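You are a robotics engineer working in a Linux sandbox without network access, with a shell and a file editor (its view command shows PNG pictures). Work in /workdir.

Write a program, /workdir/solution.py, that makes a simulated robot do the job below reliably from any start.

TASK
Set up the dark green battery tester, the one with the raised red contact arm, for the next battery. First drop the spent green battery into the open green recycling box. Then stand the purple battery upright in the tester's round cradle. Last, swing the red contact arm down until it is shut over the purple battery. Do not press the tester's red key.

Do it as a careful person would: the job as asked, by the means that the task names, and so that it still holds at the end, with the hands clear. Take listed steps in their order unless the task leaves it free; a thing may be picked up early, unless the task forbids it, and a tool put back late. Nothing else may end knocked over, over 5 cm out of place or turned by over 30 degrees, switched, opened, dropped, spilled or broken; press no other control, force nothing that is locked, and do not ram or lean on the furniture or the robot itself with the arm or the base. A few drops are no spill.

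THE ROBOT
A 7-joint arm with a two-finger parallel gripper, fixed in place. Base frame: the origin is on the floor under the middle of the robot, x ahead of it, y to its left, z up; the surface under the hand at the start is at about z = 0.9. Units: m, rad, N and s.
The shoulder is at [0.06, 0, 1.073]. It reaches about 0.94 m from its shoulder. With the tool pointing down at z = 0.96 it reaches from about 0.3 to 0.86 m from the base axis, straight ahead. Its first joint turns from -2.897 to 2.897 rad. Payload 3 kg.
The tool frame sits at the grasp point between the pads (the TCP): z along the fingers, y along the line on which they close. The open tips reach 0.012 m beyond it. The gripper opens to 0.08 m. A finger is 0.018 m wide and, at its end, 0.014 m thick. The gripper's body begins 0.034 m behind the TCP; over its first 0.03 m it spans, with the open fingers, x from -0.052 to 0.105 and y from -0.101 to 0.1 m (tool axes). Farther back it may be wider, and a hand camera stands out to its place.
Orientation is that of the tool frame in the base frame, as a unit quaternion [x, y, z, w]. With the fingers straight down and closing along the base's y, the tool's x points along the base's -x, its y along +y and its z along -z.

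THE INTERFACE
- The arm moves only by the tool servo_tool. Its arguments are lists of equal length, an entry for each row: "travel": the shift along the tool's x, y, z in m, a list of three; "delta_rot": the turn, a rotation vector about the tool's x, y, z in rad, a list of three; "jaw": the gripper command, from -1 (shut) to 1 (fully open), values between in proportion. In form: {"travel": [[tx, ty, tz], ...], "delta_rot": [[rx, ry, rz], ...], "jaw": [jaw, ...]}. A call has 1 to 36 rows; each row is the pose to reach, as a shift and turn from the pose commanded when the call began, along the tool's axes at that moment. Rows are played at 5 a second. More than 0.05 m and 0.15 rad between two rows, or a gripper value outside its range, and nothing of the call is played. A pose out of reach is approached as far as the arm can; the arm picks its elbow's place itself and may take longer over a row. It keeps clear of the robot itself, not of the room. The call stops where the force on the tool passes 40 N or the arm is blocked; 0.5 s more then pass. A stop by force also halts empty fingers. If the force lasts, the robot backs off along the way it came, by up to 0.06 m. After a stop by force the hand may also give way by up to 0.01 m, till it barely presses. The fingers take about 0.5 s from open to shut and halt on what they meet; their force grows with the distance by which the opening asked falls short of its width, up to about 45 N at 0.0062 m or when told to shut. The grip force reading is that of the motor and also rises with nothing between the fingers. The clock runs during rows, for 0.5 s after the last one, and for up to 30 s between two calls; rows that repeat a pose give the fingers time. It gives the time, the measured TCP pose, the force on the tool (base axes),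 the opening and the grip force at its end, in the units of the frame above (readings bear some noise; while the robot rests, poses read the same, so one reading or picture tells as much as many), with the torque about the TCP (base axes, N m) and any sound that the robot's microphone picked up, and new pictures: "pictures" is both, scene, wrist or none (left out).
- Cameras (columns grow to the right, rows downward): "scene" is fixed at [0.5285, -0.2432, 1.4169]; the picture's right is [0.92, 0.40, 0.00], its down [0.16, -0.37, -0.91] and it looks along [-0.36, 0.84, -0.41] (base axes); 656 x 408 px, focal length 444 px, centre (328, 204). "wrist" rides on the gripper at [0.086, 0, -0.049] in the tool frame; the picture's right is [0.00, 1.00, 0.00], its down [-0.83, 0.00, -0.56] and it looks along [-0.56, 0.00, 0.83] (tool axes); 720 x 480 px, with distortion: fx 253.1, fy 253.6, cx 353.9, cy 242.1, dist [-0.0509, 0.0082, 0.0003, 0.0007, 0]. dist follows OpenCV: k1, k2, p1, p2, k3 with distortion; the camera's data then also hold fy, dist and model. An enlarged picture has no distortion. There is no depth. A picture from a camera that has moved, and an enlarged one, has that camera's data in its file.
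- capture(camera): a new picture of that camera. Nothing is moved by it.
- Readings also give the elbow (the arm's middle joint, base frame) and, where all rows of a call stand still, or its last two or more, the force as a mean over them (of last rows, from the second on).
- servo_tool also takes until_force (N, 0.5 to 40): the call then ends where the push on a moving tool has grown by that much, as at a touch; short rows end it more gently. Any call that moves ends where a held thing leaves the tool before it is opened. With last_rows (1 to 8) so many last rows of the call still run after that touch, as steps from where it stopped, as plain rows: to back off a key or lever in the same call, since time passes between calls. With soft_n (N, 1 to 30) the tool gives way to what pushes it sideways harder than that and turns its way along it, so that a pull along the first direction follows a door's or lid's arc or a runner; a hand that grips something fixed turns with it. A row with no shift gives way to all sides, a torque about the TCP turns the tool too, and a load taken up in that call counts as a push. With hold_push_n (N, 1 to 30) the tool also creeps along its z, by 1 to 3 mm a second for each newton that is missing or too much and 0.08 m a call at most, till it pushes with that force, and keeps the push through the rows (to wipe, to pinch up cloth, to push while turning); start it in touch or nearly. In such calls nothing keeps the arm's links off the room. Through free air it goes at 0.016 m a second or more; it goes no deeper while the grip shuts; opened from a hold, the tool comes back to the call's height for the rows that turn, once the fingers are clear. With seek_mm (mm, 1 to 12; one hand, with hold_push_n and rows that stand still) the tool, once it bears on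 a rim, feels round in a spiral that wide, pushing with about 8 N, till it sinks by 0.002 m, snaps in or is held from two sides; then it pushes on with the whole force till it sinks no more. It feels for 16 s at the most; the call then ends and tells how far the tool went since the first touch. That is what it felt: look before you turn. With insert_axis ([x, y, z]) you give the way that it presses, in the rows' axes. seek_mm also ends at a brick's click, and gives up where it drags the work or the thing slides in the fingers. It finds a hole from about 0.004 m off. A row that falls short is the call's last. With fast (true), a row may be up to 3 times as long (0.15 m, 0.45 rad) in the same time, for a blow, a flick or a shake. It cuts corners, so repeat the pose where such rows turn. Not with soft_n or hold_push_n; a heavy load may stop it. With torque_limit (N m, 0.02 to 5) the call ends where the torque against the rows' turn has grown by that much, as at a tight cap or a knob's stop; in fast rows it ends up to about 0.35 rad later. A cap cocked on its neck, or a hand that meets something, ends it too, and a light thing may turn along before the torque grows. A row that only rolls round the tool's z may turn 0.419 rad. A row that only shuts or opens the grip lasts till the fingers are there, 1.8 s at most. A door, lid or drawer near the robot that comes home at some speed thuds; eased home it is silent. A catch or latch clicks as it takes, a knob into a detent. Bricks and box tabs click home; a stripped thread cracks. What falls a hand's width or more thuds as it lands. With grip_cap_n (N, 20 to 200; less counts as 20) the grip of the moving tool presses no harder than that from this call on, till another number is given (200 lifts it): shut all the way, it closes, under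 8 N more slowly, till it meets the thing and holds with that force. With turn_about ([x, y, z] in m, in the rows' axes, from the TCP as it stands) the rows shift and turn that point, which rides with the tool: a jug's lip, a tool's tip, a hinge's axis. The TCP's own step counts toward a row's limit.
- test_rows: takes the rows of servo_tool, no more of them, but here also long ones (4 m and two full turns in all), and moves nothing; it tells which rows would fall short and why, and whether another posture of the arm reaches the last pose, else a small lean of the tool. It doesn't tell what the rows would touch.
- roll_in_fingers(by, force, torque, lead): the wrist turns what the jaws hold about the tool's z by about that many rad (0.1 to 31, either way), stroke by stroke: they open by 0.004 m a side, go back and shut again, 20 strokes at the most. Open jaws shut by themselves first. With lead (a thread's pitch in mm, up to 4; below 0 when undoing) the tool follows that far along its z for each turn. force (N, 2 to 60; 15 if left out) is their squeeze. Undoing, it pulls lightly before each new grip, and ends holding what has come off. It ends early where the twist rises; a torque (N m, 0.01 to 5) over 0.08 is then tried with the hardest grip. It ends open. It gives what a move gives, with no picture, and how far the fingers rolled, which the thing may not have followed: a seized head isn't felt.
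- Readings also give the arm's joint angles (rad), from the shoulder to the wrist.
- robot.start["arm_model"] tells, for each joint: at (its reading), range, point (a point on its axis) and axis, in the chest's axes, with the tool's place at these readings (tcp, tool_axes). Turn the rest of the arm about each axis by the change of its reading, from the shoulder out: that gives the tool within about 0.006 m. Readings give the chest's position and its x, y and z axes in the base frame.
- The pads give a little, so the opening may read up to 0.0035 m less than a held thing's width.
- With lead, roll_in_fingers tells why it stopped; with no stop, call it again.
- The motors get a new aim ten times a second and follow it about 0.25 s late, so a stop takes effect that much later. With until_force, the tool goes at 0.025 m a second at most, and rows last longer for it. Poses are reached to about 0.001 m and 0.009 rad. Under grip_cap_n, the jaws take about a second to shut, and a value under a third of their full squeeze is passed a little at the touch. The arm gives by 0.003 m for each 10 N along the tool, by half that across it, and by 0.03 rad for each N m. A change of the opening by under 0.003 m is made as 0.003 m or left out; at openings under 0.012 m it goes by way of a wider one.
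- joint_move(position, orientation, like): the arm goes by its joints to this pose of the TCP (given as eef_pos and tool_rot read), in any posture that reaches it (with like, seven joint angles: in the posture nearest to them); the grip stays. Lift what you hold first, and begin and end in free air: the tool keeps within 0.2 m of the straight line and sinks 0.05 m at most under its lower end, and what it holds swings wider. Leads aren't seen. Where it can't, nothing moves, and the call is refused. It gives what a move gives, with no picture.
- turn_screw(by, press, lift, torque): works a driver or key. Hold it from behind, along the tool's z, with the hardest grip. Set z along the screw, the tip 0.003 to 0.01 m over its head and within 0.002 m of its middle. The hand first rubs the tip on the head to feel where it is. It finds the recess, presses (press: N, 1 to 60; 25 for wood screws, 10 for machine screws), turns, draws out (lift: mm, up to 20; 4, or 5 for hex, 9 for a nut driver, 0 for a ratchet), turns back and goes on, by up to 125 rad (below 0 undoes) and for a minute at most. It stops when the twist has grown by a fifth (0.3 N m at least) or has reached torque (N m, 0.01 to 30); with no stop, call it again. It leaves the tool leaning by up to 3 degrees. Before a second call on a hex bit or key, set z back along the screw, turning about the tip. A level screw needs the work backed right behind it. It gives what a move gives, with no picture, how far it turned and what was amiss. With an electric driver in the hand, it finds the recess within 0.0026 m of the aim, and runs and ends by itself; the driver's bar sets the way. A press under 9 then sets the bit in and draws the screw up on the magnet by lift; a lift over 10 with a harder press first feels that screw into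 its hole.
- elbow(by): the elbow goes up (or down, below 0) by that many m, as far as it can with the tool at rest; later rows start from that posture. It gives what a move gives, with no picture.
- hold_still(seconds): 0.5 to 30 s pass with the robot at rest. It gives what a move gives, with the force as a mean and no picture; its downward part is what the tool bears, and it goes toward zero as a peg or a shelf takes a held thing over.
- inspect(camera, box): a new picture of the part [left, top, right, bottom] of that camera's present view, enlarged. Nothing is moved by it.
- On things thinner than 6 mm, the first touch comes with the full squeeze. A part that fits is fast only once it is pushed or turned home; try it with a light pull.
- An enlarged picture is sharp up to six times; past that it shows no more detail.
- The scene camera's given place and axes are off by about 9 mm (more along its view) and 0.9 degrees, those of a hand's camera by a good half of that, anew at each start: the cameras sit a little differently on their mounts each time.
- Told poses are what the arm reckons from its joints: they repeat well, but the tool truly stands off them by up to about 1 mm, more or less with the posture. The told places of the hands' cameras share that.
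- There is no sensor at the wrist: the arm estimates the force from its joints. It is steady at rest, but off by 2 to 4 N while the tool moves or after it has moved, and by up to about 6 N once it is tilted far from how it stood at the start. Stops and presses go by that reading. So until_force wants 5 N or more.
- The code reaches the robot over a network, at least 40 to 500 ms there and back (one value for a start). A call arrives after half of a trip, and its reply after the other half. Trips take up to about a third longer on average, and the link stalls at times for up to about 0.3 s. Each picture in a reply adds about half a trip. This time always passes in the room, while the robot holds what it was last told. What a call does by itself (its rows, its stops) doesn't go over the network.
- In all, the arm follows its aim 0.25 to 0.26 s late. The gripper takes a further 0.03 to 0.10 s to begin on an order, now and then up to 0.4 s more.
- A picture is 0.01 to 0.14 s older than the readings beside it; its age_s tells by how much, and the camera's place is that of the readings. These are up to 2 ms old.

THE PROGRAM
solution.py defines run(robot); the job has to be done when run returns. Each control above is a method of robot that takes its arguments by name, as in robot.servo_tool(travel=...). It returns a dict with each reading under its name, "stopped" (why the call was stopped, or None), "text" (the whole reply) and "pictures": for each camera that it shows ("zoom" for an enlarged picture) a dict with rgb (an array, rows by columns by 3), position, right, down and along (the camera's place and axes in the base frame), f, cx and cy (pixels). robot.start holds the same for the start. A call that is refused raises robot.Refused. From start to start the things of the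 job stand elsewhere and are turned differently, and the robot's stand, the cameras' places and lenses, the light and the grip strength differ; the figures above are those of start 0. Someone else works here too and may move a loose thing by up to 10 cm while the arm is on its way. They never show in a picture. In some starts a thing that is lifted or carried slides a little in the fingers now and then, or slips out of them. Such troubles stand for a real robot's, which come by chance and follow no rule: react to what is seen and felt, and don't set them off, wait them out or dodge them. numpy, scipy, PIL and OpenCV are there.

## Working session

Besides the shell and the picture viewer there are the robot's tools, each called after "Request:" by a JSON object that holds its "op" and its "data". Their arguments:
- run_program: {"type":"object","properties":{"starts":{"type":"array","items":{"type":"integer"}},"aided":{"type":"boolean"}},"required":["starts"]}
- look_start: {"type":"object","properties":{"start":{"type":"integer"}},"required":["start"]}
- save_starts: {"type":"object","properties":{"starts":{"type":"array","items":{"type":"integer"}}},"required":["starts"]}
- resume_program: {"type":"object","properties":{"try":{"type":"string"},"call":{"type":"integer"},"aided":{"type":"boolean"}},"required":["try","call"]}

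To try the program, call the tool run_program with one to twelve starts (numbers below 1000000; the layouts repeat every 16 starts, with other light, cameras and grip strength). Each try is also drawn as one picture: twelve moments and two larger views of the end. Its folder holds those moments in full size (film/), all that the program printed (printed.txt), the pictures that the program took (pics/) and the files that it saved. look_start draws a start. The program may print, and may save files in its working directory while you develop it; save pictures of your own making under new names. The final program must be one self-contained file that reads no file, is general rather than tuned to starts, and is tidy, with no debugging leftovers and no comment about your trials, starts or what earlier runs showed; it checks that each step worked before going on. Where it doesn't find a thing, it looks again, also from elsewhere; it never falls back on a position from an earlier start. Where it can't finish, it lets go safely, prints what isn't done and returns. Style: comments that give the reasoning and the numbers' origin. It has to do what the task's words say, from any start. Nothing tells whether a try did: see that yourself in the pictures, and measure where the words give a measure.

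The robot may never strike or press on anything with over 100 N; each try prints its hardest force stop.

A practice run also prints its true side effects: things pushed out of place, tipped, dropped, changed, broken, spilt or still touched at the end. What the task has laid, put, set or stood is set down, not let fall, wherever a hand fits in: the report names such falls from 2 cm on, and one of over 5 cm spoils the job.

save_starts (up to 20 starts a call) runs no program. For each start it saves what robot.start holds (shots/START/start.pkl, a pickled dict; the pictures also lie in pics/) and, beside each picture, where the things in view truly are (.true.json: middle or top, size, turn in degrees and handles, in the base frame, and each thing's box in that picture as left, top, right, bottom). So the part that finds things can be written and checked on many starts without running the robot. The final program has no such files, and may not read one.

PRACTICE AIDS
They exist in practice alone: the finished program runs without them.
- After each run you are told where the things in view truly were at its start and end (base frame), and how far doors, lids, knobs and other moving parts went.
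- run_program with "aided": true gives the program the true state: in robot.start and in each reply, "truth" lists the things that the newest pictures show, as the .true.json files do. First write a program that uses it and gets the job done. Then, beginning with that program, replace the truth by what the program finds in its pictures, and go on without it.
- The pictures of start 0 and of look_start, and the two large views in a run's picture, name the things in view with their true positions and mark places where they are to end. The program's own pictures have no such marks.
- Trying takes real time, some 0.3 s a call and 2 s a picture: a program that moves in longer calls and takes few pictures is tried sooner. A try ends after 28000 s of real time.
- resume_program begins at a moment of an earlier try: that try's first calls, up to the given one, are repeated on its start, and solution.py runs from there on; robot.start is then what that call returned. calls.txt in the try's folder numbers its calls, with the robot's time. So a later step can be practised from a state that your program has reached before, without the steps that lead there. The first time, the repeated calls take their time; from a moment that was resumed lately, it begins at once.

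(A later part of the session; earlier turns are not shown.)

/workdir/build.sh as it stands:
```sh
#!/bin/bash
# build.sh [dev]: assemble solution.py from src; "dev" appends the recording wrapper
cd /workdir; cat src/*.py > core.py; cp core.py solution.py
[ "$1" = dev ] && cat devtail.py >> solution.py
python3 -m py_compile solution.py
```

```bash
cd /workdir && cat src/60_job.py
```

```text
# ---------------------------------------------------------------- the job

# At this lean the gripper's body stays a centimetre clear of the raised arm at the cradle.
LEAN = 0.4
# A standing battery is taken this far under its top; so far it can slide and still be held.
GRASP_DEPTH = 0.020
# This far over a lying battery's axis, the fingertips stay 7 mm off what it lies on.
LYING_GRASP = 0.003
# 10 mm of play on either side of a battery, and 12 mm on either side of the paddle.
GRASP_OPENING, PADDLE_OPENING = 0.054, 0.048
# From this far back the fingertips are clear of a battery, and the camera sees it whole.
STANDOFF = 0.055
# The least force (N) that counts as a touch: the arm's estimate is off by up to 4 N in motion.
TOUCH = 7
# The arm lies on the battery at up to 3 degrees, and is measured to about as much.
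SHUT = np.radians(6)
# A label in full view scores 0.6 to 0.95, a chance patch of its colour up to 0.4.
FAIR_FIT = 0.45
# More strain than this (see Room.strain) is not worth a try.
MOST_STRAIN = 0.14

# Poses (u, v, z, heading, lean). HOME overlooks the work from the free side of the counter,
# FACING shows cradle and arm, and the survey sees the tester from several sides and heights.
HOME = np.array([-0.15, -0.08, 1.22, 0.0, 0.0])
FACING = np.array([-0.07, -0.03, 1.08, 0.0, 0.35])
SURVEY = [HOME, np.array([-0.05, -0.09, 1.13, 0.7, 0.0]), np.array([-0.05, 0.0, 1.13, -0.7, 0.0]), FACING,
          backed(np.array([0.0, 0.0, DECK + LENGTH - GRASP_DEPTH, 0.0, LEAN]), STANDOFF)]
# Together these show the counter before, beside and behind the tester.
LOOKOUTS = np.array([[-0.18, 0.00, 1.12, -0.9, 0.2], [-0.20, -0.33, 1.12, 1.2, 0.2], [-0.20, -0.15, 1.17, 0.0, 0.0],
                     [-0.18, 0.02, 1.15, 0.7, 0.2], [0.08, -0.24, 1.10, 1.3, 0.0], [0.06, 0.06, 1.12, -0.7, 0.0]])
# The free counter before the tester, where a battery can be set down; the best places come first.
FREE_U, FREE_V = [-0.17, -0.145, -0.20], [-0.08, -0.12, -0.04, -0.18]


class Stuck(Exception):
    """A step can't be finished; the message says why."""


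def upright_lean(held):
    """The lean of the hand at which the held battery (in the tool frame) stands plus pole up."""
    return np.arctan2(-held.axis[0], -held.axis[2])


def crosswise(held):
    """Whether the battery is held by its ends or rims rather than along the pads."""
    return held.axis[1] != 0


def standing_up_grasp(battery, lean=0.45, skew=0.0):
    """Taken near its plus pole with the hand leaning over that pole, a lying battery stands up when
    the hand leans back by a quarter turn less that lean; the gripper's body then clears the counter."""
    return np.r_[battery.middle + 0.016 * battery.axis + LYING_GRASP * UP, battery.heading + np.pi + skew, lean]


def grasps(kind, battery):
    """Groups of grasp poses, the best first, with their penalties (in m of clearance) and opening."""
    leans = [0, 0.25, -0.25, 0.5, -0.5, 0.75, -0.75, -1.0]
    if abs(battery.axis[2]) > 0.5:
        # The purple one, if upside down, has to be laid flat first; that takes a grasp from the side.
        best = -1.0 if kind == "purple" and battery.axis[2] < 0 else LEAN
        options = grid(HEADINGS, [LEAN, 0.33, *leans], [GRASP_DEPTH, 0.013])
        yield ([np.r_[battery.middle + (LENGTH / 2 - depth) * UP, heading, lean] for heading, lean, depth in options],
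               np.abs(options - [0, best, GRASP_DEPTH]) @ [0.002, 0.05, 0.7], GRASP_OPENING)
        return
    # The closing pads turn a battery that lies a little askew, which helps in tight places.
    skews, middle = [0, 0.3, -0.3], battery.middle + LYING_GRASP * UP
    options = grid([0, np.pi], skews, leans, [0, 0.016, -0.016])
    poses = [np.r_[middle + shift * battery.axis, battery.heading + turn + skew, lean]
             for turn, skew, lean, shift in options]
    penalties = np.abs(options) @ [0.0003, 0.01, 0.008, 0.2]
    if kind == "purple":
        options = grid([0.45, 0.55, 0.7, 0.35, 0.28], skews)
        poses += [standing_up_grasp(battery, lean, skew) for lean, skew in options]
        penalties = np.r_[penalties + 0.03, np.abs(options - [0.45, 0]) @ [0.03, 0.01]]
    yield poses, penalties, GRASP_OPENING
    # One that lies close to something is taken by its ends, by the fingertips alone, or across its rims.
    options = grid(HEADINGS, leans, [0, 0.005])
    yield ([np.r_[middle + rise * UP, battery.heading + turn, lean] for turn, lean, rise in options],
           0.012 * np.abs(np.sin(2 * options[:, 0])) + np.abs(options) @ [0, 0.008, 1.0], FULLY_OPEN)


class Job:
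    def __init__(self, robot):
        self.robot, self.hand = robot, Hand(robot)
        self.room = Room(self.hand)
        # The battery in the fingers: its colour, and how it lies in the tool frame.
        self.kind, self.held = None, None
        # How many moves were blocked, and how many grasps in a row came to nothing.
        self.bumps, self.missed = 0, 0

    # ---- getting about

    def travel(self, goal):
        """Go to a pose by a clear way; returns False if there is none or the load is lost."""
        hand = self.hand
        if hand.swivelled:
            hand.raise_elbow()
        start, width = hand.pose, hand.state["width"]
        ways = self.room.routes(start, hand.unwound(goal), width, self.held)
        way = next((way for way in ways[:12] if hand.reaches(*way)), None)
        if way is None:
            return False
        # A stop takes 0.25 s to work, so the steps are split up where something is near.
        poses = path([start, *way], STEP, TURN)
        gaps = self.room.clearance(poses, width, self.held)
        parts = 1 + (gaps < 0.5 * BERTH) + (gaps < 0.25 * BERTH).astype(int)
        arrived = hand.move(*np.vstack([np.linspace(a, b, n + 1)[1:]
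                                        for a, b, n in zip([start, *poses], poses, parts)]))
        if self.held and not self.holding():
            return False
        self.bumps += not arrived
        if not arrived and self.bumps > 2:
            raise Stuck("something is in the arm's way")
        return arrived

    def best_pose(self, poses, penalties, opening=GRASP_OPENING, approach=lambda pose: pose, load=None, ignored=None):
        """The clearest of the poses that can be reached from their approach poses, or None."""
        hand, room = self.hand, self.room
        poses = np.array([hand.unwound(pose) for pose in poses])
        before = np.array([approach(pose) for pose in poses])
        gaps = np.minimum(room.clearance(before, opening, load, ignored), room.clearance(poses, opening, None, ignored))
        strains = np.maximum(room.strain(before), room.strain(poses))
        # Past half the berth, more clearance is worth nothing.
        costs = penalties + 0.5 * strains - np.minimum(gaps, BERTH / 2)
        order = [k for k in np.argsort(costs) if gaps[k] > 0.001 and strains[k] < MOST_STRAIN]
        return next((poses[k] for k in order[:30] if hand.reaches(before[k], poses[k])), None)

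    def look(self):
        """A new picture from the hand. The box may be moved at any time, so it is looked for in each."""
        view = self.hand.look()
        if view.place[2] > RIM + 0.03:
            box, score = spot_box(view)
            if score > 0.6:
                self.room.box = box
        return view

    # ---- finding the tester

    def glimpse_tester(self):
        """The tester's rough pose from the pictures at hand, else with the hand turned to either side."""
        hand, start = self.hand, self.hand.pose
        pictures = {camera: Picture(data) for camera, data in self.robot.start["pictures"].items()}
        for turn in (0.0, 0.8, 1.6, -0.8):
            if turn:
                hand.move(start + [0, 0, 0, turn, 0], until_force=TOUCH)
                pictures = {camera: hand.picture(camera) for camera in pictures}
            wrist, scene = (spot_tester(View(pictures[camera])) for camera in ("wrist", "scene"))
            # The scene camera is farther off and less well placed, so it has to fit clearly better.
            frame, score = scene if scene[1] > max(wrist[1] + 0.1 * (wrist[1] > 0.7), 0.7) else wrist
            if score > 0.7:
                return frame
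        raise Stuck("the tester is not to be seen")

    def edge_away(self):
        """The hand may begin right beside the press lever: first shift it to where it is freer."""
        start = self.hand.pose
        shifts = 0.06 * unit(grid([0, -1, 1], [0, -1, 1], [0], [0], [0]))
        gaps = [self.room.clearance(start + part * shifts, FULLY_OPEN) for part in (0.25, 0.5, 0.75, 1.0)]
        self.hand.move(start + shifts[np.argmax(np.minimum(gaps, BERTH).sum(0))], step=0.01)

    def find_tester(self):
        hand = self.hand
        if hand.hooked and not all(hand.take_posture(angles) for angles in ROUND_THE_MAST):
            raise Stuck("the arm is caught behind the mast of its stand")
        hand.frame = self.glimpse_tester()
        self.edge_away()
        if not any(self.travel(pose) for pose in [HOME, *LOOKOUTS]):
            raise Stuck("the arm finds no clear way to the tester")
        frame, score = spot_tester(View(hand.picture()))
        if score > 0.8:
            hand.frame = frame
        # The cradle leaves a battery 1.5 mm of play, and the camera's told place is off by 5 mm.
        # Views of the tester's panel from several sides settle both that and the tester's pose.
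        traces, error, best = [], np.inf, 0.3
        for count, pose in enumerate(2 * SURVEY, 1):
            if self.travel(pose):
                if hand.swivelled and pose is SURVEY[1]:
                    hand.square_shoulder()
                view = self.look()
                trace = trace_panel(view.picture, hand.frame, hand.mount)
                if trace:
                    traces.append(trace)
                    hand.frame, hand.mount, error = calibrate(traces, hand.frame)
                purple, score = spot_battery(view, "purple", self.room.in_sight)
                if score > best:
                    self.room.batteries["purple"], best = purple, score
            if count >= len(SURVEY) and len(traces) >= 3 and error < 0.5:
                return
        raise Stuck("the tester could not be measured")

    # ---- finding, taking and setting down a battery

    def sight(self, kind, view=None):
        """The battery of that colour as a picture shows it, or None."""
        view = view or self.look()
        battery, score = SEATED, seated_score(view, kind)
        if score < FAIR_FIT:
            battery, score = spot_battery(view, kind, self.room.in_sight)
        if score < FAIR_FIT:
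            return None
        self.room.batteries[kind] = battery
        return battery

    def find(self, kind):
        """Look for a battery from here, from farther back, from the lookouts and with the scene camera."""
        battery = self.sight(kind)
        for pose in [backed(raised(self.hand.pose, 0.04), 0.06), *LOOKOUTS, HOME]:
            if battery is None and self.travel(pose):
                battery = self.sight(kind)
        return battery or self.sight(kind, View(self.hand.picture("scene"), self.hand.frame))

    def holding(self):
        diagonal = np.hypot(LENGTH, 2 * RADIUS)
        return self.held is not None and self.hand.grips(2 * RADIUS, diagonal if crosswise(self.held) else None)

    def plan_grasp(self, kind, battery):
        """The best grasp pose and its opening, or None for both."""
        for poses, penalties, opening in grasps(kind, battery):
            # After a miss the order is shuffled a little, so that the same try isn't made again.
            penalties += np.random.default_rng(self.missed).uniform(0, 0.008 * self.missed, len(poses))
            pose = self.best_pose(poses, penalties, opening, lambda pose: backed(pose, STANDOFF), ignored=kind)
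            if pose is not None:
                return pose, opening
        return None, None

    def grip(self, kind, battery):
        """Shut the fingers on a battery; returns whether they hold it."""
        hand = self.hand
        # It may roll or be moved meanwhile, so go on only when a close look finds it where it was.
        for _ in range(8):
            grasp, opening = self.plan_grasp(kind, battery)
            if grasp is None:
                return False
            hand.set_jaws(opening)
            if not self.travel(backed(grasp, STANDOFF)):
                return False
            expected, battery = battery, self.sight(kind)
            if battery is None:
                return False
            if battery.near(expected, 0.003):
                break
        else:
            return False
        grasp[:3] += battery.middle - expected.middle
        hand.move(grasp, step=0.01, until_force=TOUCH + 3)
        # A touch within the last 6 mm still leaves the fingertips past the battery's axis.
        if np.linalg.norm(hand.pose[:3] - grasp[:3]) > 0.006:
            hand.move(backed(grasp, STANDOFF), step=0.015)
            return False
        hand.set_jaws(0.0, grip_cap_n=200)
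        # The pads centre the battery between them. If they read its diameter, it lies along them.
        pose = hand.pose
        axes = tool_axes(pose)
        axis = battery.axis @ axes * [1, opening == FULLY_OPEN and not hand.grips(2 * RADIUS), 1]
        self.kind, self.held = kind, Battery((battery.middle - pose[:3]) @ axes * [1, 0, 1], axis)
        return self.holding()

    def pick(self, kind, battery):
        """Take a battery and lift it; returns whether it is in the fingers."""
        if not self.grip(kind, battery):
            self.missed += 1
            if self.missed > 5:
                raise Stuck(f"the {kind} battery can't be taken from where it is")
            return False
        self.missed = 0
        lift = 0.025 + CRADLE_DEPTH * (self.room.batteries.pop(kind) is SEATED)
        return self.hand.move(raised(self.hand.pose, lift), step=0.01) and self.holding()

    def over(self, point, heading, lean):
        """The pose that brings the held battery's middle to a point."""
        return np.r_[point - tool_axes(np.r_[0, 0, 0, heading, lean]) @ self.held.middle, heading, lean]

    def upright_at(self, u, v, foot, heading):
        return self.over(np.r_[u, v, foot + LENGTH / 2], heading, upright_lean(self.held))

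    def release(self):
        """Open, and draw the fingers off: back or up, whichever is freer."""
        pose, opening = self.hand.pose, FULLY_OPEN if self.hand.state["width"] > 0.04 else GRASP_OPENING
        if self.holding():
            axes = tool_axes(pose)
            self.room.batteries[self.kind] = Battery(pose[:3] + axes @ self.held.middle, axes @ self.held.axis)
        self.held = None
        self.hand.set_jaws(opening)
        ways = np.array([backed(pose, STANDOFF), raised(pose, STANDOFF)])
        gaps = np.minimum(self.room.clearance(ways, opening, ignored=self.kind), BERTH)
        self.hand.move(ways[np.argmax(gaps)], step=0.015)

    def rests(self):
        """Groups of poses that rest the held battery on the free counter, with their penalties."""
        room, axis, lean = self.room, self.held.axis, upright_lean(self.held)
        options = grid(FREE_U, FREE_V, HEADINGS[::2])
        penalties = np.abs(options - [FREE_U[0], FREE_V[0], 0]) @ [0.03, 0.03, 0.003]
        if not crosswise(self.held) and abs(lean) < 1.35:
            yield [self.upright_at(u, v, COUNTER, heading) for u, v, heading in options], penalties
        # Where the grasp doesn't allow that, lay it so that it can be taken for standing up.
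        level = 0.0 if abs(axis[1]) > 0.95 else lean - np.sign(lean) * np.pi / 2
        poses = [self.over(np.r_[u, v, COUNTER + RADIUS], heading, level) for u, v, heading in options]
        next_grasps = np.array([standing_up_grasp(Battery([u, v, COUNTER + RADIUS], tool_axes(pose) @ axis))
                                for (u, v, _), pose in zip(options, poses)])
        pinched = room.clearance(next_grasps, GRASP_OPENING) < 0.005
        yield poses, penalties + room.strain(next_grasps) + 0.05 * pinched

    def put_down(self):
        """Lower the held battery onto the counter until it touches."""
        for poses, penalties in self.rests():
            rest = self.best_pose(poses, penalties, approach=lambda pose: raised(pose, GRASP_DEPTH), load=self.held)
            if rest is not None and self.travel(raised(rest, GRASP_DEPTH)):
                self.hand.move(raised(rest, -0.007), step=0.004, until_force=TOUCH)
                return
            if not self.holding():
                return
        # With no way to a free place, whatever lies under it has to do.
        pose = self.hand.pose
        self.hand.move(raised(pose, COUNTER + 0.01 - pose[2]), until_force=TOUCH)

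    def let_go(self):
        """End with the hand empty, open and a little way back, whatever it was doing."""
        if self.hand.opening > 0:
            return
        if self.holding():
            self.put_down()
        if self.hand.state["width"] < 0.02:
            # The battery has slipped out and may lie right beside the fingers.
            self.hand.move(raised(self.hand.pose, 0.02), step=0.01)
        self.release()

    # ---- step 1: the green battery into the box

    def hover_over_box(self):
        """Bring the held battery over the box's middle; returns whether it is there."""
        room = self.room
        for _ in range(5):
            box = room.box
            # A small lean lets the hand come lowest and the camera look in afterwards.
            options = grid(HEADINGS[6:19], [0.25, 0.4, 0.5], [0, -0.012])
            poses = [self.over(np.r_[box[0] + shift, box[1], RIM + LENGTH / 2 + 0.015], heading, lean)
                     for heading, lean, shift in options]
            hover = self.best_pose(poses, np.abs(options - [0, 0.25, 0]) @ [0.002, 0.01, 0.1], load=self.held)
            if hover is None or not self.travel(hover):
                return False
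            # The opening leaves 35 mm of play; the second look shows whether the box stands still.
            for _ in range(4):
                before = room.box
                self.look()
                if np.linalg.norm(room.box[:2] - before[:2]) < 0.005:
                    break
            if np.linalg.norm(room.box[:2] - box[:2]) < 0.016:
                return True
        return False

    def drop_into_box(self):
        """Returns whether the battery was let go over the box's opening."""
        hand = self.hand
        # Plan as if it hung as low in the fingers as it can.
        self.held = Battery(self.held.middle - GRASP_DEPTH * UP @ tool_axes(hand.pose), self.held.axis)
        if not self.hover_over_box():
            return False
        # The shorter the fall the better: go down till the hand is 1 cm from the rim.
        hover = hand.pose
        lower = np.array([raised(hover, -drop) for drop in np.arange(0, 0.08, 0.005)])
        free = np.sum(np.cumprod(self.room.clearance(lower[1:], GRASP_OPENING) > 0.010))
        if not (hand.move(lower[free], step=0.01, until_force=TOUCH + 3) and self.holding()):
            return False
        self.held = None
        hand.set_jaws(min(hand.state["width"] + 0.02, FULLY_OPEN))
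        hand.move(raised(hand.pose, 0.01))
        return True

    def box_has_battery(self):
        """Look down into the box, each time from the pose that shows most of what is yet unseen."""
        box, now = self.room.box, self.hand.pose
        poses = grid(box[0] + np.array([0.02, 0, -0.02]), box[1] + np.array([0, -0.03, 0.03]), [1.075, 1.10],
                     now[3] + np.arange(-1.6, 1.7, 0.4), [0.0, 0.1, 0.2, 0.3])
        spots = box_spots(box, 0.01).reshape(-1, 3)

        def shown(pose):
            axes = tool_axes(pose)
            eye = pose[:3] + axes @ LENS
            # The picture reaches 42 degrees from its centre.
            return through_opening(eye, box, spots) & (unit(spots - eye) @ axes @ LENS_AXIS > np.cos(np.radians(42)))

        for _ in range(3):
            gains = np.array([shown(pose).sum() for pose in poses])
            pose = self.best_pose(poses, 0.003 * np.abs(poses[:, 3] - now[3]) - 0.0003 * gains)
            if pose is not None:
                self.travel(pose)
            # A battery shows 1 cm2 or more, by how it lies; the grain in a dark box up to 0.2 cm2.
            if box_contents(self.look(), self.room.box) > 0.5e-4:
                return True
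            spots = spots[~shown(self.hand.pose)]
        return False

    def discard_green(self):
        for pose in LOOKOUTS:
            if self.room.box is None and self.travel(pose):
                self.look()
        if self.room.box is None:
            raise Stuck("the recycling box is not to be seen")
        dropped = False
        for _ in range(8):
            battery = self.find("green")
            if battery is None:
                # Let go over the opening and nowhere outside: it is in a corner of the box.
                if dropped or self.box_has_battery():
                    return
                raise Stuck("the green battery is not to be seen")
            if in_box(battery.middle, self.room.box):
                return
            dropped = self.pick("green", battery) and self.drop_into_box()
            if not dropped:
                self.let_go()
            elif self.box_has_battery():
                return
        raise Stuck("the green battery could not be brought to the box")

    # ---- step 2: the purple battery into the cradle

    def gauge_held(self):
        """Measure how the purple battery sits in the fingers now, as it may have slid."""
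        view, pose = self.look(), self.hand.pose
        axes = tool_axes(pose)

        def slid(moves):
            # Between the pads it can shift along the tool's x and z and turn about its y.
            turns = Rotation.from_rotvec(np.outer(moves[:, 2], [0, 1, 0]))
            middles = turns.apply(self.held.middle) + moves[:, [0]] * [1, 0, 0] + moves[:, [1]] * [0, 0, 1]
            return pose[:3] + middles @ axes.T, turns.apply(self.held.axis) @ axes.T

        judge = label_judge(view, "purple", pose[:3] + axes @ self.held.middle, 0.06)

        def score(moves):
            return judge(*slid(moves))

        moves = grid(np.arange(-0.025, 0.026, 0.005), np.arange(-0.015, 0.031, 0.005), np.arange(-0.6, 0.61, 0.15))
        move, _ = climb(score, moves[np.argmax(score(moves))], [0.002, 0.002, 0.05], 3)
        battery, fit = refine_purple(view, Battery(*(x[0] for x in slid(move[None]))), 0.003, 0.003, 0.05)
        if fit > 0.6:
            # Across the pads it is centred, which they know better than the camera.
            self.held = Battery((battery.middle - pose[:3]) @ axes * [1, 0, 1], battery.axis @ axes * [1, 0, 1])

    def cradle_heading(self):
        """The heading at which the battery, as it is held, can be lowered into the cradle, or None."""
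        if crosswise(self.held) or not 0 < upright_lean(self.held) < 0.7:
            return None
        headings = HEADINGS[8:17]
        pose = self.best_pose([self.upright_at(0, 0, DECK, heading) for heading in headings],
                              0.004 * np.abs(headings), approach=lambda pose: raised(pose, 0.04))
        return None if pose is None else pose[3]

    def lower_into_cradle(self, heading):
        """Returns whether the battery, still held, is seen to stand on the cradle's floor."""
        hand = self.hand
        hand.move(self.upright_at(0, 0, DECK + CRADLE_DEPTH + 0.008, heading), step=0.008, until_force=TOUCH)
        if not self.holding():
            return False
        self.gauge_held()
        # Aim 5 mm under the cradle's floor, so that the touch ends the move.
        hand.move(*[self.upright_at(0, 0, DECK + rise, heading) for rise in (CRADLE_DEPTH + 0.004, -0.005)],
                  step=0.004, until_force=TOUCH)
        if self.holding() and seated_score(self.look(), "purple") > FAIR_FIT:
            return True
        # The cradle's play is hardly more than the aim's error of 1 mm, so it may bear on the rim.
        if self.holding():
            hand.feel_for_hole()
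        return self.holding() and seated_score(self.look(), "purple") > FAIR_FIT

    def seat(self):
        """Stand the held battery in the cradle and let go; returns whether that was done."""
        hand = self.hand
        # It is carried low to just before the tester, and only there lifted over the cradle's rim.
        for u, foot in ((-0.115, DECK - 0.005), (0.0, DECK + CRADLE_DEPTH + GRASP_DEPTH + 0.004)):
            heading = self.cradle_heading()
            if heading is None or not self.travel(self.upright_at(u, 0, foot, heading)):
                return False
            self.gauge_held()
        for _ in range(3):
            if self.lower_into_cradle(heading):
                self.release()
                return True
            if not (self.holding() and hand.move(raised(hand.pose, 0.025), step=0.01) and self.holding()):
                break
            self.gauge_held()
        return False

    def load_purple(self):
        battery = self.room.batteries.get("purple")
        # Each fall takes up to three more rounds: to lay it right, to stand it up, to seat it.
        for _ in range(40):
            battery = battery or self.find("purple")
            if battery is None:
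                raise Stuck("the purple battery is not to be seen")
            if battery is SEATED:
                return
            if not (self.pick("purple", battery) and self.seat()):
                self.let_go()
            battery = None
        raise Stuck("the purple battery could not be seated")

    # ---- step 3: the contact arm

    def swing(self, start):
        """Take the paddle by its sides and lead it along its arc until it bears on the battery."""
        hand = self.hand

        def at(angle):
            # The slight lean keeps the wrist out from under the shelf.
            return np.r_[arm_point(angle, PADDLE_RADIUS), 0.0, 0.15]

        hand.set_jaws(PADDLE_OPENING)
        if not self.travel(backed(at(start), 0.03)):
            return
        if hand.move(at(start), step=0.01, until_force=TOUCH + 3):
            # A light grip lets the paddle turn between the pads; it needs a second to build up.
            hand.set_jaws(0.0, grip_cap_n=20)
            hand.set_jaws(0.0)
            if hand.grips(2 * PADDLE_HALF[1]):
                arc = [at(angle) for angle in np.arange(start, np.radians(9), -np.radians(5))]
                if hand.move(at(start), *arc[1:]):
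                    # Aiming 3 mm past the battery presses it home with some 10 N, as the arm gives.
                    hand.move(*[at(angle) for angle in np.radians([7, 5, 3, 1, -1])], until_force=25)
        hand.set_jaws(PADDLE_OPENING)
        hand.move(backed(hand.pose, 0.035))

    def shut_arm(self):
        angle = RAISED
        for _ in range(3):
            self.swing(angle)
            self.travel(FACING)
            view = self.look()
            angle, score = arm_angle(view)
            if score > 0.4 and angle < SHUT:
                # The paddle hides part of the label.
                if seated_score(view, "purple") < FAIR_FIT - 0.1:
                    raise Stuck("the purple battery is not under the arm")
                return
            # Near its top stop the paddle is seen end on, and its angle can't be told.
            if score < 0.4 or angle > np.radians(85):
                angle = RAISED
        raise Stuck("the contact arm is not seen shut")

    def withdraw(self):
        """Leave nothing in the fingers and take the hand clear of the work."""
        self.bumps = 0
        if self.hand.frame.any():
            self.let_go()
            self.travel(HOME)


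def run(robot):
    job = Job(robot)
    steps = [("find the tester", job.find_tester),
             ("drop the green battery into the box", job.discard_green),
             ("stand the purple battery in the cradle", job.load_purple),
             ("shut the contact arm", job.shut_arm)]
    try:
        while steps:
            steps[0][1]()
            steps.pop(0)
    except (Stuck, robot.Refused) as reason:
        print(f"Stopped: {reason}.")
    try:
        job.withdraw()
    except (Stuck, robot.Refused) as reason:
        print(f"The hand could not be taken clear: {reason}.")
    print(f"Not done: {'; '.join(name for name, _ in steps)}." if steps else "Done.")
```

```bash
cd /workdir && cat src/30_things.py; cat s2.sh devtail.py probe_find.py inj.sh
```

```text
# ---------------------------------------------------------------- finding the other things

# Both batteries are D cells. Their labels' bands, measured in close pictures, are given as
# colour, from and to, along the axis from the cell's middle towards its plus pole.
RADIUS, LENGTH = 0.0165, 0.060
LABEL_RADIUS = 0.0168
LABEL_TOP, LABEL_FOOT = 0.0252, -0.0280
LABELS = {"purple": [("purple", -0.011, LABEL_TOP), ("yellow", LABEL_FOOT, -0.011)],
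          "green": [("label green", -0.003, LABEL_TOP), ("label green", LABEL_FOOT, -0.020)]}
# Half sizes of the recycling box and of the paddle at the arm's end, measured likewise.
BOX_HALF = np.array([0.065, 0.055, 0.065])
RIM = COUNTER + 2 * BOX_HALF[2]
PADDLE_HALF = np.array([0.010, 0.012, 0.005])
PADDLE_RADIUS = 0.080                          # from the hinge to the paddle's middle
HEADINGS = np.radians(np.arange(-180, 180, 15))


def outline_score(view, colour, points, inwards, margins, counts):
    """The share of an outline that has the colour just inside it and not just outside."""
    hits = 0.0
    for margin in margins:
        inside = np.nan_to_num(view.shows(colour, points + margin * inwards), nan=0.3)
        outside = np.nan_to_num(view.shows(colour, points - margin * inwards), nan=0.0)
        hits = hits + inside * (1 - outside) / len(margins)
    return np.sum(hits * counts, -1) / np.sum(counts, -1)


def block_score(view, colour, middles, axes, half, margins):
    """outline_score for the silhouettes of blocks (axes: one matrix of columns for each)."""
    eyes = np.einsum("nij,ni->nj", axes, view.place - middles)
    points, inwards, counts = [], [], []
    for along in range(3):
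        a, b = (along + 1) % 3, (along + 2) % 3
        for sign_a, sign_b, part in grid([-1, 1], [-1, 1], np.linspace(-0.8, 0.8, 7)):
            corner = np.roll([0.0, sign_a, sign_b], along)
            points.append(np.roll([part, sign_a, sign_b], along) * half)
            inwards.append(-unit(corner))
            # An edge is on the silhouette where just one of its two faces is seen.
            counts.append((sign_a * eyes[:, a] > half[a]) != (sign_b * eyes[:, b] > half[b]))
    points, inwards = (np.einsum("nij,mj->nmi", axes, np.array(x)) for x in (points, inwards))
    return outline_score(view, colour, middles[:, None] + points, inwards, margins, np.array(counts).T + 1e-9)


def box_score(view, poses):
    """How well the box's silhouette fits at each pose; the wide margins draw a rough guess in."""
    middles = np.column_stack([poses[:, :2], np.full(len(poses), COUNTER + BOX_HALF[2])])
    axes = np.array([spin(heading) for heading in poses[:, 2]])
    return block_score(view, "box green", middles, axes, BOX_HALF, (0.004, 0.009, 0.018))


def spot_box(view):
    """The recycling box's pose (u, v, heading) and its score."""
    best = (None, 0.0)
    for blob in view.picture.blobs("box green", 400)[:3]:
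        # Seen from above, the patch's middle lies somewhat over the box's own.
        middle = view.on_level(blob.mean(0), COUNTER + 1.3 * BOX_HALF[2])[0, :2]
        if not np.linalg.norm(middle - view.place[:2]) < 1.5:
            continue
        shifts = np.arange(-0.075, 0.076, 0.015)
        poses = grid(middle[0] + shifts, middle[1] + shifts, np.radians(np.arange(0, 180, 15)))
        for k in np.argsort(-box_score(view, poses))[:3]:
            found = climb(lambda p: box_score(view, p), poses[k], [0.005, 0.005, 0.09], 3)
            best = max(best, found, key=lambda f: f[1])
    return best


def in_box(points, box, margin=0.0):
    """Which points lie over the box's floor, at least a margin from its walls."""
    return np.all(np.abs((points[..., :2] - box[:2]) @ spin(box[2])[:2, :2]) < BOX_HALF[:2] - margin, -1)


def box_spots(box, spacing):
    """Rows and columns of points across the box, at the height of a battery in it."""
    along, across = (np.arange(0.008 - half, half - 0.008, spacing) for half in BOX_HALF[:2])
    return placed(grid(along, across, [COUNTER + 0.04]), box)[0].reshape(len(along), len(across), 3)


def through_opening(eye, box, points):
    """Which points in the box an eye sees through its opening."""
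    return in_box(points + (eye - points) * (RIM - points[..., 2:]) / (eye[2] - points[..., 2:]), box, 0.008)


def box_contents(view, box):
    """The area (m2) of the largest patch seen inside the box that is not of the box's own green."""
    spots = box_spots(box, 0.002)
    pixels = view.project(spots)
    grey, redness = (view.picture.read(name, pixels) for name in ("grey", "redness"))
    # The pale fingers fill the picture from 80 rows under its centre on.
    seen = through_opening(view.place, box, spots) & np.isfinite(grey) & (pixels[..., 1] < view.centre[1] + 80)
    if not seen.any():
        return 0.0
    # The cap shows grey unless it mirrors a wall; the label has about half the walls' redness.
    patches, _ = ndimage.label(seen & ((grey > 0.5) | (redness < 0.7 * np.median(redness[seen]))))
    return np.bincount(patches.ravel())[1:].max(initial=0) * 0.002 ** 2


def arm_angle(view):
    """The contact arm's angle, from where its paddle shows, and the score of that fit."""
    angles = np.radians(np.arange(-5, 112, 0.5))
    middles = np.array([arm_point(angle, PADDLE_RADIUS) for angle in angles])
    axes = Rotation.from_rotvec(np.outer(angles, [0, 1, 0])).as_matrix()
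    scores = block_score(view, "red", middles, axes, PADDLE_HALF, (0.001, 0.002, 0.004))
    return angles[np.argmax(scores)], scores.max()


class Battery:
    """A battery's middle and its axis, which points to the plus pole."""

    def __init__(self, middle, axis=UP):
        self.middle, self.axis = np.array(middle, float), unit(np.array(axis, float))

    @property
    def heading(self):
        return np.arctan2(self.axis[1], self.axis[0])

    def near(self, other, distance):
        return np.linalg.norm(self.middle - other.middle) < distance and abs(self.axis @ other.axis) > 0.98


SEATED = Battery([0, 0, DECK + LENGTH / 2])


def side_heights(eye, rays, middles, axes):
    """How far along each battery's axis (rows) each ray (columns) meets its side; NaN for a miss."""
    offsets = eye - middles
    heights = np.sum(offsets * axes, 1, keepdims=True)
    radial, slopes = offsets - heights * axes, axes @ rays.T
    a, b, c = 1 - slopes ** 2, radial @ rays.T, np.sum(radial ** 2, 1, keepdims=True) - LABEL_RADIUS ** 2
    with np.errstate(invalid="ignore", divide="ignore"):
        reach = (-b - np.sqrt(b * b - a * c)) / a
        return np.where(reach > 0, heights + reach * slopes, np.nan)


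def label_judge(view, kind, middle, radius=0.042, spacing=0.002, hidden=0.0):
    """A function that tells how well batteries near a point would match the picture there, 0 to 1.

    It is the overlap of the label's bands with their colours. So much of the foot is hidden.
    """
    sight = unit(middle - view.place)
    across = unit(np.cross(sight, view.axes[:, 1]))
    spots = grid(*[np.arange(-radius, radius, spacing)] * 2)
    points = middle + spots[np.linalg.norm(spots, axis=1) < radius] @ [across, np.cross(sight, across)]
    rays = unit(points - view.place)
    shown = {colour: np.nan_to_num(view.shows(colour, points)) for colour, _, _ in LABELS[kind]}
    # Print, glare or a finger may cover the label, so only the bare counter counts in full against it.
    weights = 0.3 + 0.7 * np.nan_to_num(view.shows("wood", points))
    # All of the label's main colour round here has to be accounted for.
    main = LABELS[kind][0][0]

    def judge(middles, axes):
        heights = side_heights(view.place, rays, middles, axes)
        hits, faults = 0.0, shown[main].sum()
        for colour, low, high in LABELS[kind]:
            band = (heights > max(low, hidden - LENGTH / 2)) & (heights < high)
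            hits = hits + band @ shown[colour]
            faults = faults + band @ ((1 - shown[colour]) * weights - shown[colour] * (colour == main))
        return hits / (hits + faults + 1)

    return judge


def seated_score(view, kind):
    """How well a battery shows in the cradle.

    It counts for nothing unless it fits clearly worse higher up, as if standing on the cradle's rim.
    """
    middles = SEATED.middle + np.outer([0, 0.007, CRADLE_DEPTH], UP)
    scores = label_judge(view, kind, SEATED.middle, hidden=CRADLE_DEPTH)(middles, np.tile(UP, (3, 1)))
    return float(scores[0]) if scores[0] > scores[1:].max() + 0.03 else 0.0


def resting(poses, level, pole):
    """Middles and axes of batteries on a level.

    They stand at (u, v) with the plus pole up (pole 1) or down (-1), or lie at (u, v, heading) (0).
    """
    ones = np.ones(len(poses))
    if pole:
        return np.column_stack([poses[:, :2], ones * (level + LENGTH / 2)]), np.outer(ones, pole * UP)
    return (np.column_stack([poses[:, :2], ones * (level + RADIUS)]),
            np.column_stack([np.cos(poses[:, 2]), np.sin(poses[:, 2]), 0 * ones]))


def over_deck(point):
    """Whether a point lies over the tester's case."""
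    return -0.06 < point[0] < 0.06 and -0.12 < point[1] < 0.04


def spot_battery(view, kind, in_sight):
    """The best fitting battery of a colour, standing or lying on counter or tester, and its score.

    in_sight(eye, point) rules out patches on other things, which would have to be behind or in them.
    """
    best = (None, 0.0)
    for blob in view.picture.blobs(LABELS[kind][0][0], 25):
        # Cut off by the picture's edge, a standing battery passes for a lying one.
        if blob.min() < 1 or blob[:, 0].max() > view.picture.rgb.shape[1] - 2:
            continue
        for level, pole in grid([COUNTER, DECK], [1, 0, -1]):
            lying = int(pole == 0)
            # The seed is the middle of what shows of the label; a patch of it is 1 to 6 cm across.
            seed = view.on_level(blob.mean(0), level + (0.024 if lying else 0.038))[0]
            size = np.sqrt(len(blob)) * np.linalg.norm(seed - view.place) / view.focal[0]
            if not (0.010 < size < 0.06 and in_sight(view.place, seed)):
                continue
            shifts = np.arange(-0.025, 0.026, 0.005)
            poses = grid(seed[0] + shifts, seed[1] + shifts, *[HEADINGS] * lying)
            middles, axes = resting(poses, level, pole)
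            k = np.argmax(label_judge(view, kind, seed, 0.055, 0.004)(middles, axes))
            judge = label_judge(view, kind, middles[k])
            pose, fit = climb(lambda p: judge(*resting(p, level, pole)), poses[k], [0.002, 0.002] + [0.12] * lying, 3)
            battery = Battery(*(x[0] for x in resting(pose[None], level, pole)))
            if fit > best[1] and over_deck(pose) == (level == DECK) and in_sight(view.place, battery.middle):
                best = battery, fit
    return best


def band_outline(eye, battery, inner, end):
    """The outline of a label's band: two straight sides and the arc at its end.

    Returns points, tangents and inward directions.
    """
    axis = battery.axis
    offset = eye - battery.middle
    offset = offset - (offset @ axis) * axis
    front, side = unit(offset), unit(np.cross(axis, offset))
    graze = np.arccos(min(LABEL_RADIUS / (np.linalg.norm(offset) + 1e-9), 1.0))
    heights = np.arange(inner, 0.93 * end, 0.002 * np.sign(end))
    ones, across = np.ones(len(heights)), np.linspace(-0.75, 0.75, 14)
    turn = np.concatenate([-ones, ones, across])[:, None] * graze
    height = np.concatenate([heights, heights, end + 0 * across])[:, None]
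    outward = np.cos(turn) * front + np.sin(turn) * side
    return (battery.middle + height * axis + LABEL_RADIUS * outward,
            np.where(height == end, np.cross(axis, outward), axis),
            np.where(height == end, -np.sign(end) * axis, -outward))


def refine_purple(view, battery, shift, slide, tilt):
    """Fit the purple battery's label to the picture's edges; returns it with its score.

    shift (across its axis), slide (along it) and tilt say how far it may be from the guess.
    """
    first = unit(np.cross(battery.axis, view.place - battery.middle))
    axes = np.column_stack([first, np.cross(battery.axis, first), battery.axis])

    def posed(x):
        return Battery(battery.middle + axes @ x[:3], axes @ [x[3], x[4], 1.0])

    def outlines(x):
        return [band_outline(view.place, posed(x), *band) for band in ((-0.007, LABEL_TOP), (-0.018, LABEL_FOOT))]

    def residuals(x):
        return np.concatenate([misses(view, outline[0][found], pixels, normals)
                               for outline, (found, pixels, normals) in zip(outlines(x), edges)])

    fit = np.zeros(5)
    for reach in (0.005, 0.003, 0.0015):
        edges = [find_edges(view, channel, *outline, reach)
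                 for channel, outline in zip(("purple edge", "yellow edge"), outlines(fit))]
        fit = solve(residuals, np.zeros(5), [shift, shift, slide, tilt, tilt])
    result = posed(fit)
    return result, float(label_judge(view, "purple", result.middle)(result.middle[None], result.axis[None])[0])
python3 summ.py $1 | sed 's/pick green B(\[0 0 0.965\])/G/g; s/drop_into_box True/drop/; s/box_contents/bc/g; s/ > let_go | Done./ DONE/; s/: the held thing left the tool; t/ LEFT/g; s/: it sank and bears again, or is/ SEEK/g; s/ > travel False > seat False > let_go//g; s/ > travel False > drop_into_box False > let_go//g; s/pick purple B/P/g; s/pick green B/G/g; s/ > swing > arm_angle ([^)]*)//; s/plan_grasp None > pick False > let_go/NOGRASP/g' | cut -c1-${2:-520}


# ================= development recorder (not part of the final program)
import pickle as _pk, time as _time, traceback as _tb, sys as _sys
_L = []; _P = []; _J = [None]; _DEPTH = [0]
def _f(x):
    if isinstance(x, Battery): return 'B(%s ax %s)' % (_f(x.middle), _f(np.round(x.axis, 3)))
    if isinstance(x, np.ndarray): return '[' + ' '.join('%.4g' % round(float(v), 4) for v in x.ravel()[:10]) + ']'
    if isinstance(x, (float, np.floating)): return '%.4g' % round(float(x), 4)
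    if isinstance(x, (tuple, list)): return '(' + ', '.join(_f(v) for v in x[:6]) + ')'
    if isinstance(x, (View, Picture, Job, Hand, dict)) or callable(x): return '.'
    return str(x)
def _log(*a): _L.append('  ' * _DEPTH[0] + ' '.join(x if isinstance(x, str) else _f(x) for x in a))
def _truth(T):
    h = _J[0].hand
    out = []
    for t in T or []:
        if t['name'] in ('battery', 'battery recycling box'): out.append('%s%s t%s' % (t['name'][-3:], _f(h.to_bench(np.array(t['centre']))), t.get('tilt')))
        if t['name'] == 'battery tester contact arm': out.append('arm %s' % t['now'])
        if t['name'] == 'battery test key' and abs(t['now']) > 0.0003: out.append('KEY %s' % t['now'])
        if t['name'] == 'battery cradle': out.append('cr%s' % _f(h.to_bench(np.array(t['top']))[:2]))
    return '; '.join(out)
class _Proxy:
    def __init__(s, r): s._r = r; s.start = r.start; s.Refused = r.Refused; s.n = 0
    def __getattr__(s, name):
        def call(**kw):
            s.n += 1
            r = getattr(s._r, name)(**kw)
            h = _J[0].hand
            if name == 'test_rows':
                if 'would fall short' in r['text']: _log('#%d' % s.n, 'test', r['text'][18:120])
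            elif name in ('capture', 'inspect'):
                pic = list(r['pictures'].values())[0]
                _P.append(dict(pic=pic, pose=h.pose, frame=h.frame.copy(), mount=h.mount.copy(), truth=r.get('truth'), n=s.n, cam=kw['camera'],
                               held=_J[0].held and (_J[0].held.middle, _J[0].held.axis), box=_J[0].room.box, tag='#%d' % s.n))
                _log('#%d' % s.n, 'PIC', str(len(_P) - 1), kw['camera'], _truth(r.get('truth')))
            else:
                old = h.state; h.state = r; p = h.pose; h.state = old
                heard = [l[:160] for l in r['text'].split('\n') if l.split(':')[0] not in ('clock','eef_pos','tool_rot','wrist_force','ft_torque','width','grip_force','joint angles','elbow','chest position','chest axes','mean force') and not l.startswith(('joints allow','stopped','truth'))]
                _log('#%d' % s.n, name[:5], 'r%d' % len(kw.get('jaw', [])), 't', r['clock'], p, 'F', np.round(spin(-h.frame[2]) @ r['wrist_force'], 1), 'w', r['width'], 'g', r['grip_force'], 'q', np.round(r['joint angles'], 1), 
                     ('STOP ' + r['stopped'][:70]) if r['stopped'] else '', ' '.join(heard))
            r.pop('truth', None)
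            return r
        return call
def _wrap(owner, name, nest):
    fn = owner[name] if isinstance(owner, dict) else getattr(owner, name)
    def w(*a, **k):
        if nest: _log('>' + name, *[x for x in a if _f(x) != '.']); _DEPTH[0] += 1
        t = _time.process_time()
        try: r = fn(*a, **k)
        finally: _DEPTH[0] -= nest
        if not nest or r is not None: _log('=' + name, r, '(%.1fs)' % (_time.process_time() - t))
        return r
    if isinstance(owner, dict): owner[name] = w
    else: setattr(owner, name, w)
for _n in ('spot_tester', 'spot_box', 'spot_battery', 'arm_angle', 'refine_purple', 'calibrate', 'box_contents', 'seated_score', 'purple_in_cradle'):
    if _n in globals(): _wrap(globals(), _n, 0)
for _n, _v in list(vars(Job).items()):
    if callable(_v) and _n not in ('__init__', 'look', 'over', 'upright_at', 'best_pose', 'holding', 'rests'): _wrap(Job, _n, 1)
_init = Job.__init__
def _init2(s, r): _J[0] = s; _init(s, r)
Job.__init__ = _init2
_run = run
def run(robot):
    try: _run(_Proxy(robot))
    except Exception: _log(_tb.format_exc()); print(_tb.format_exc()[-600:])
    finally:
        open('log.txt', 'w').write('\n'.join(_L) + '\n'); _pk.dump(_P, open('log.pkl', 'wb'))

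# ---- development probe: only the way to the tester
def _short(s):
    hand = s.hand
    if hand.hooked and not all(hand.take_posture(angles) for angles in ROUND_THE_MAST):
        raise Stuck("caught")
    hand.frame = s.glimpse_tester()
    s.edge_away()
    if not any(s.travel(pose) for pose in [HOME, *LOOKOUTS]):
        raise Stuck("no clear way")
    ok = [s.travel(p) for p in SURVEY[:2]]
    raise Stuck("probe over %s q %s" % (ok, np.round(hand.state["joint angles"], 1)))
Job.find_tester = _short
Job.withdraw = lambda s: None
#!/bin/bash
./build.sh dev; sed "s/GREEN_DROPS/$1/; s/PURPLE_DROPS/$2/" inject.py >> solution.py
```

```bash
cd /workdir && ./build.sh dev && tail -3 solution.py
```

```text
    except Exception: _log(_tb.format_exc()); print(_tb.format_exc()[-600:])
    finally:
        open('log.txt', 'w').write('\n'.join(_L) + '\n'); _pk.dump(_P, open('log.pkl', 'wb'))
```

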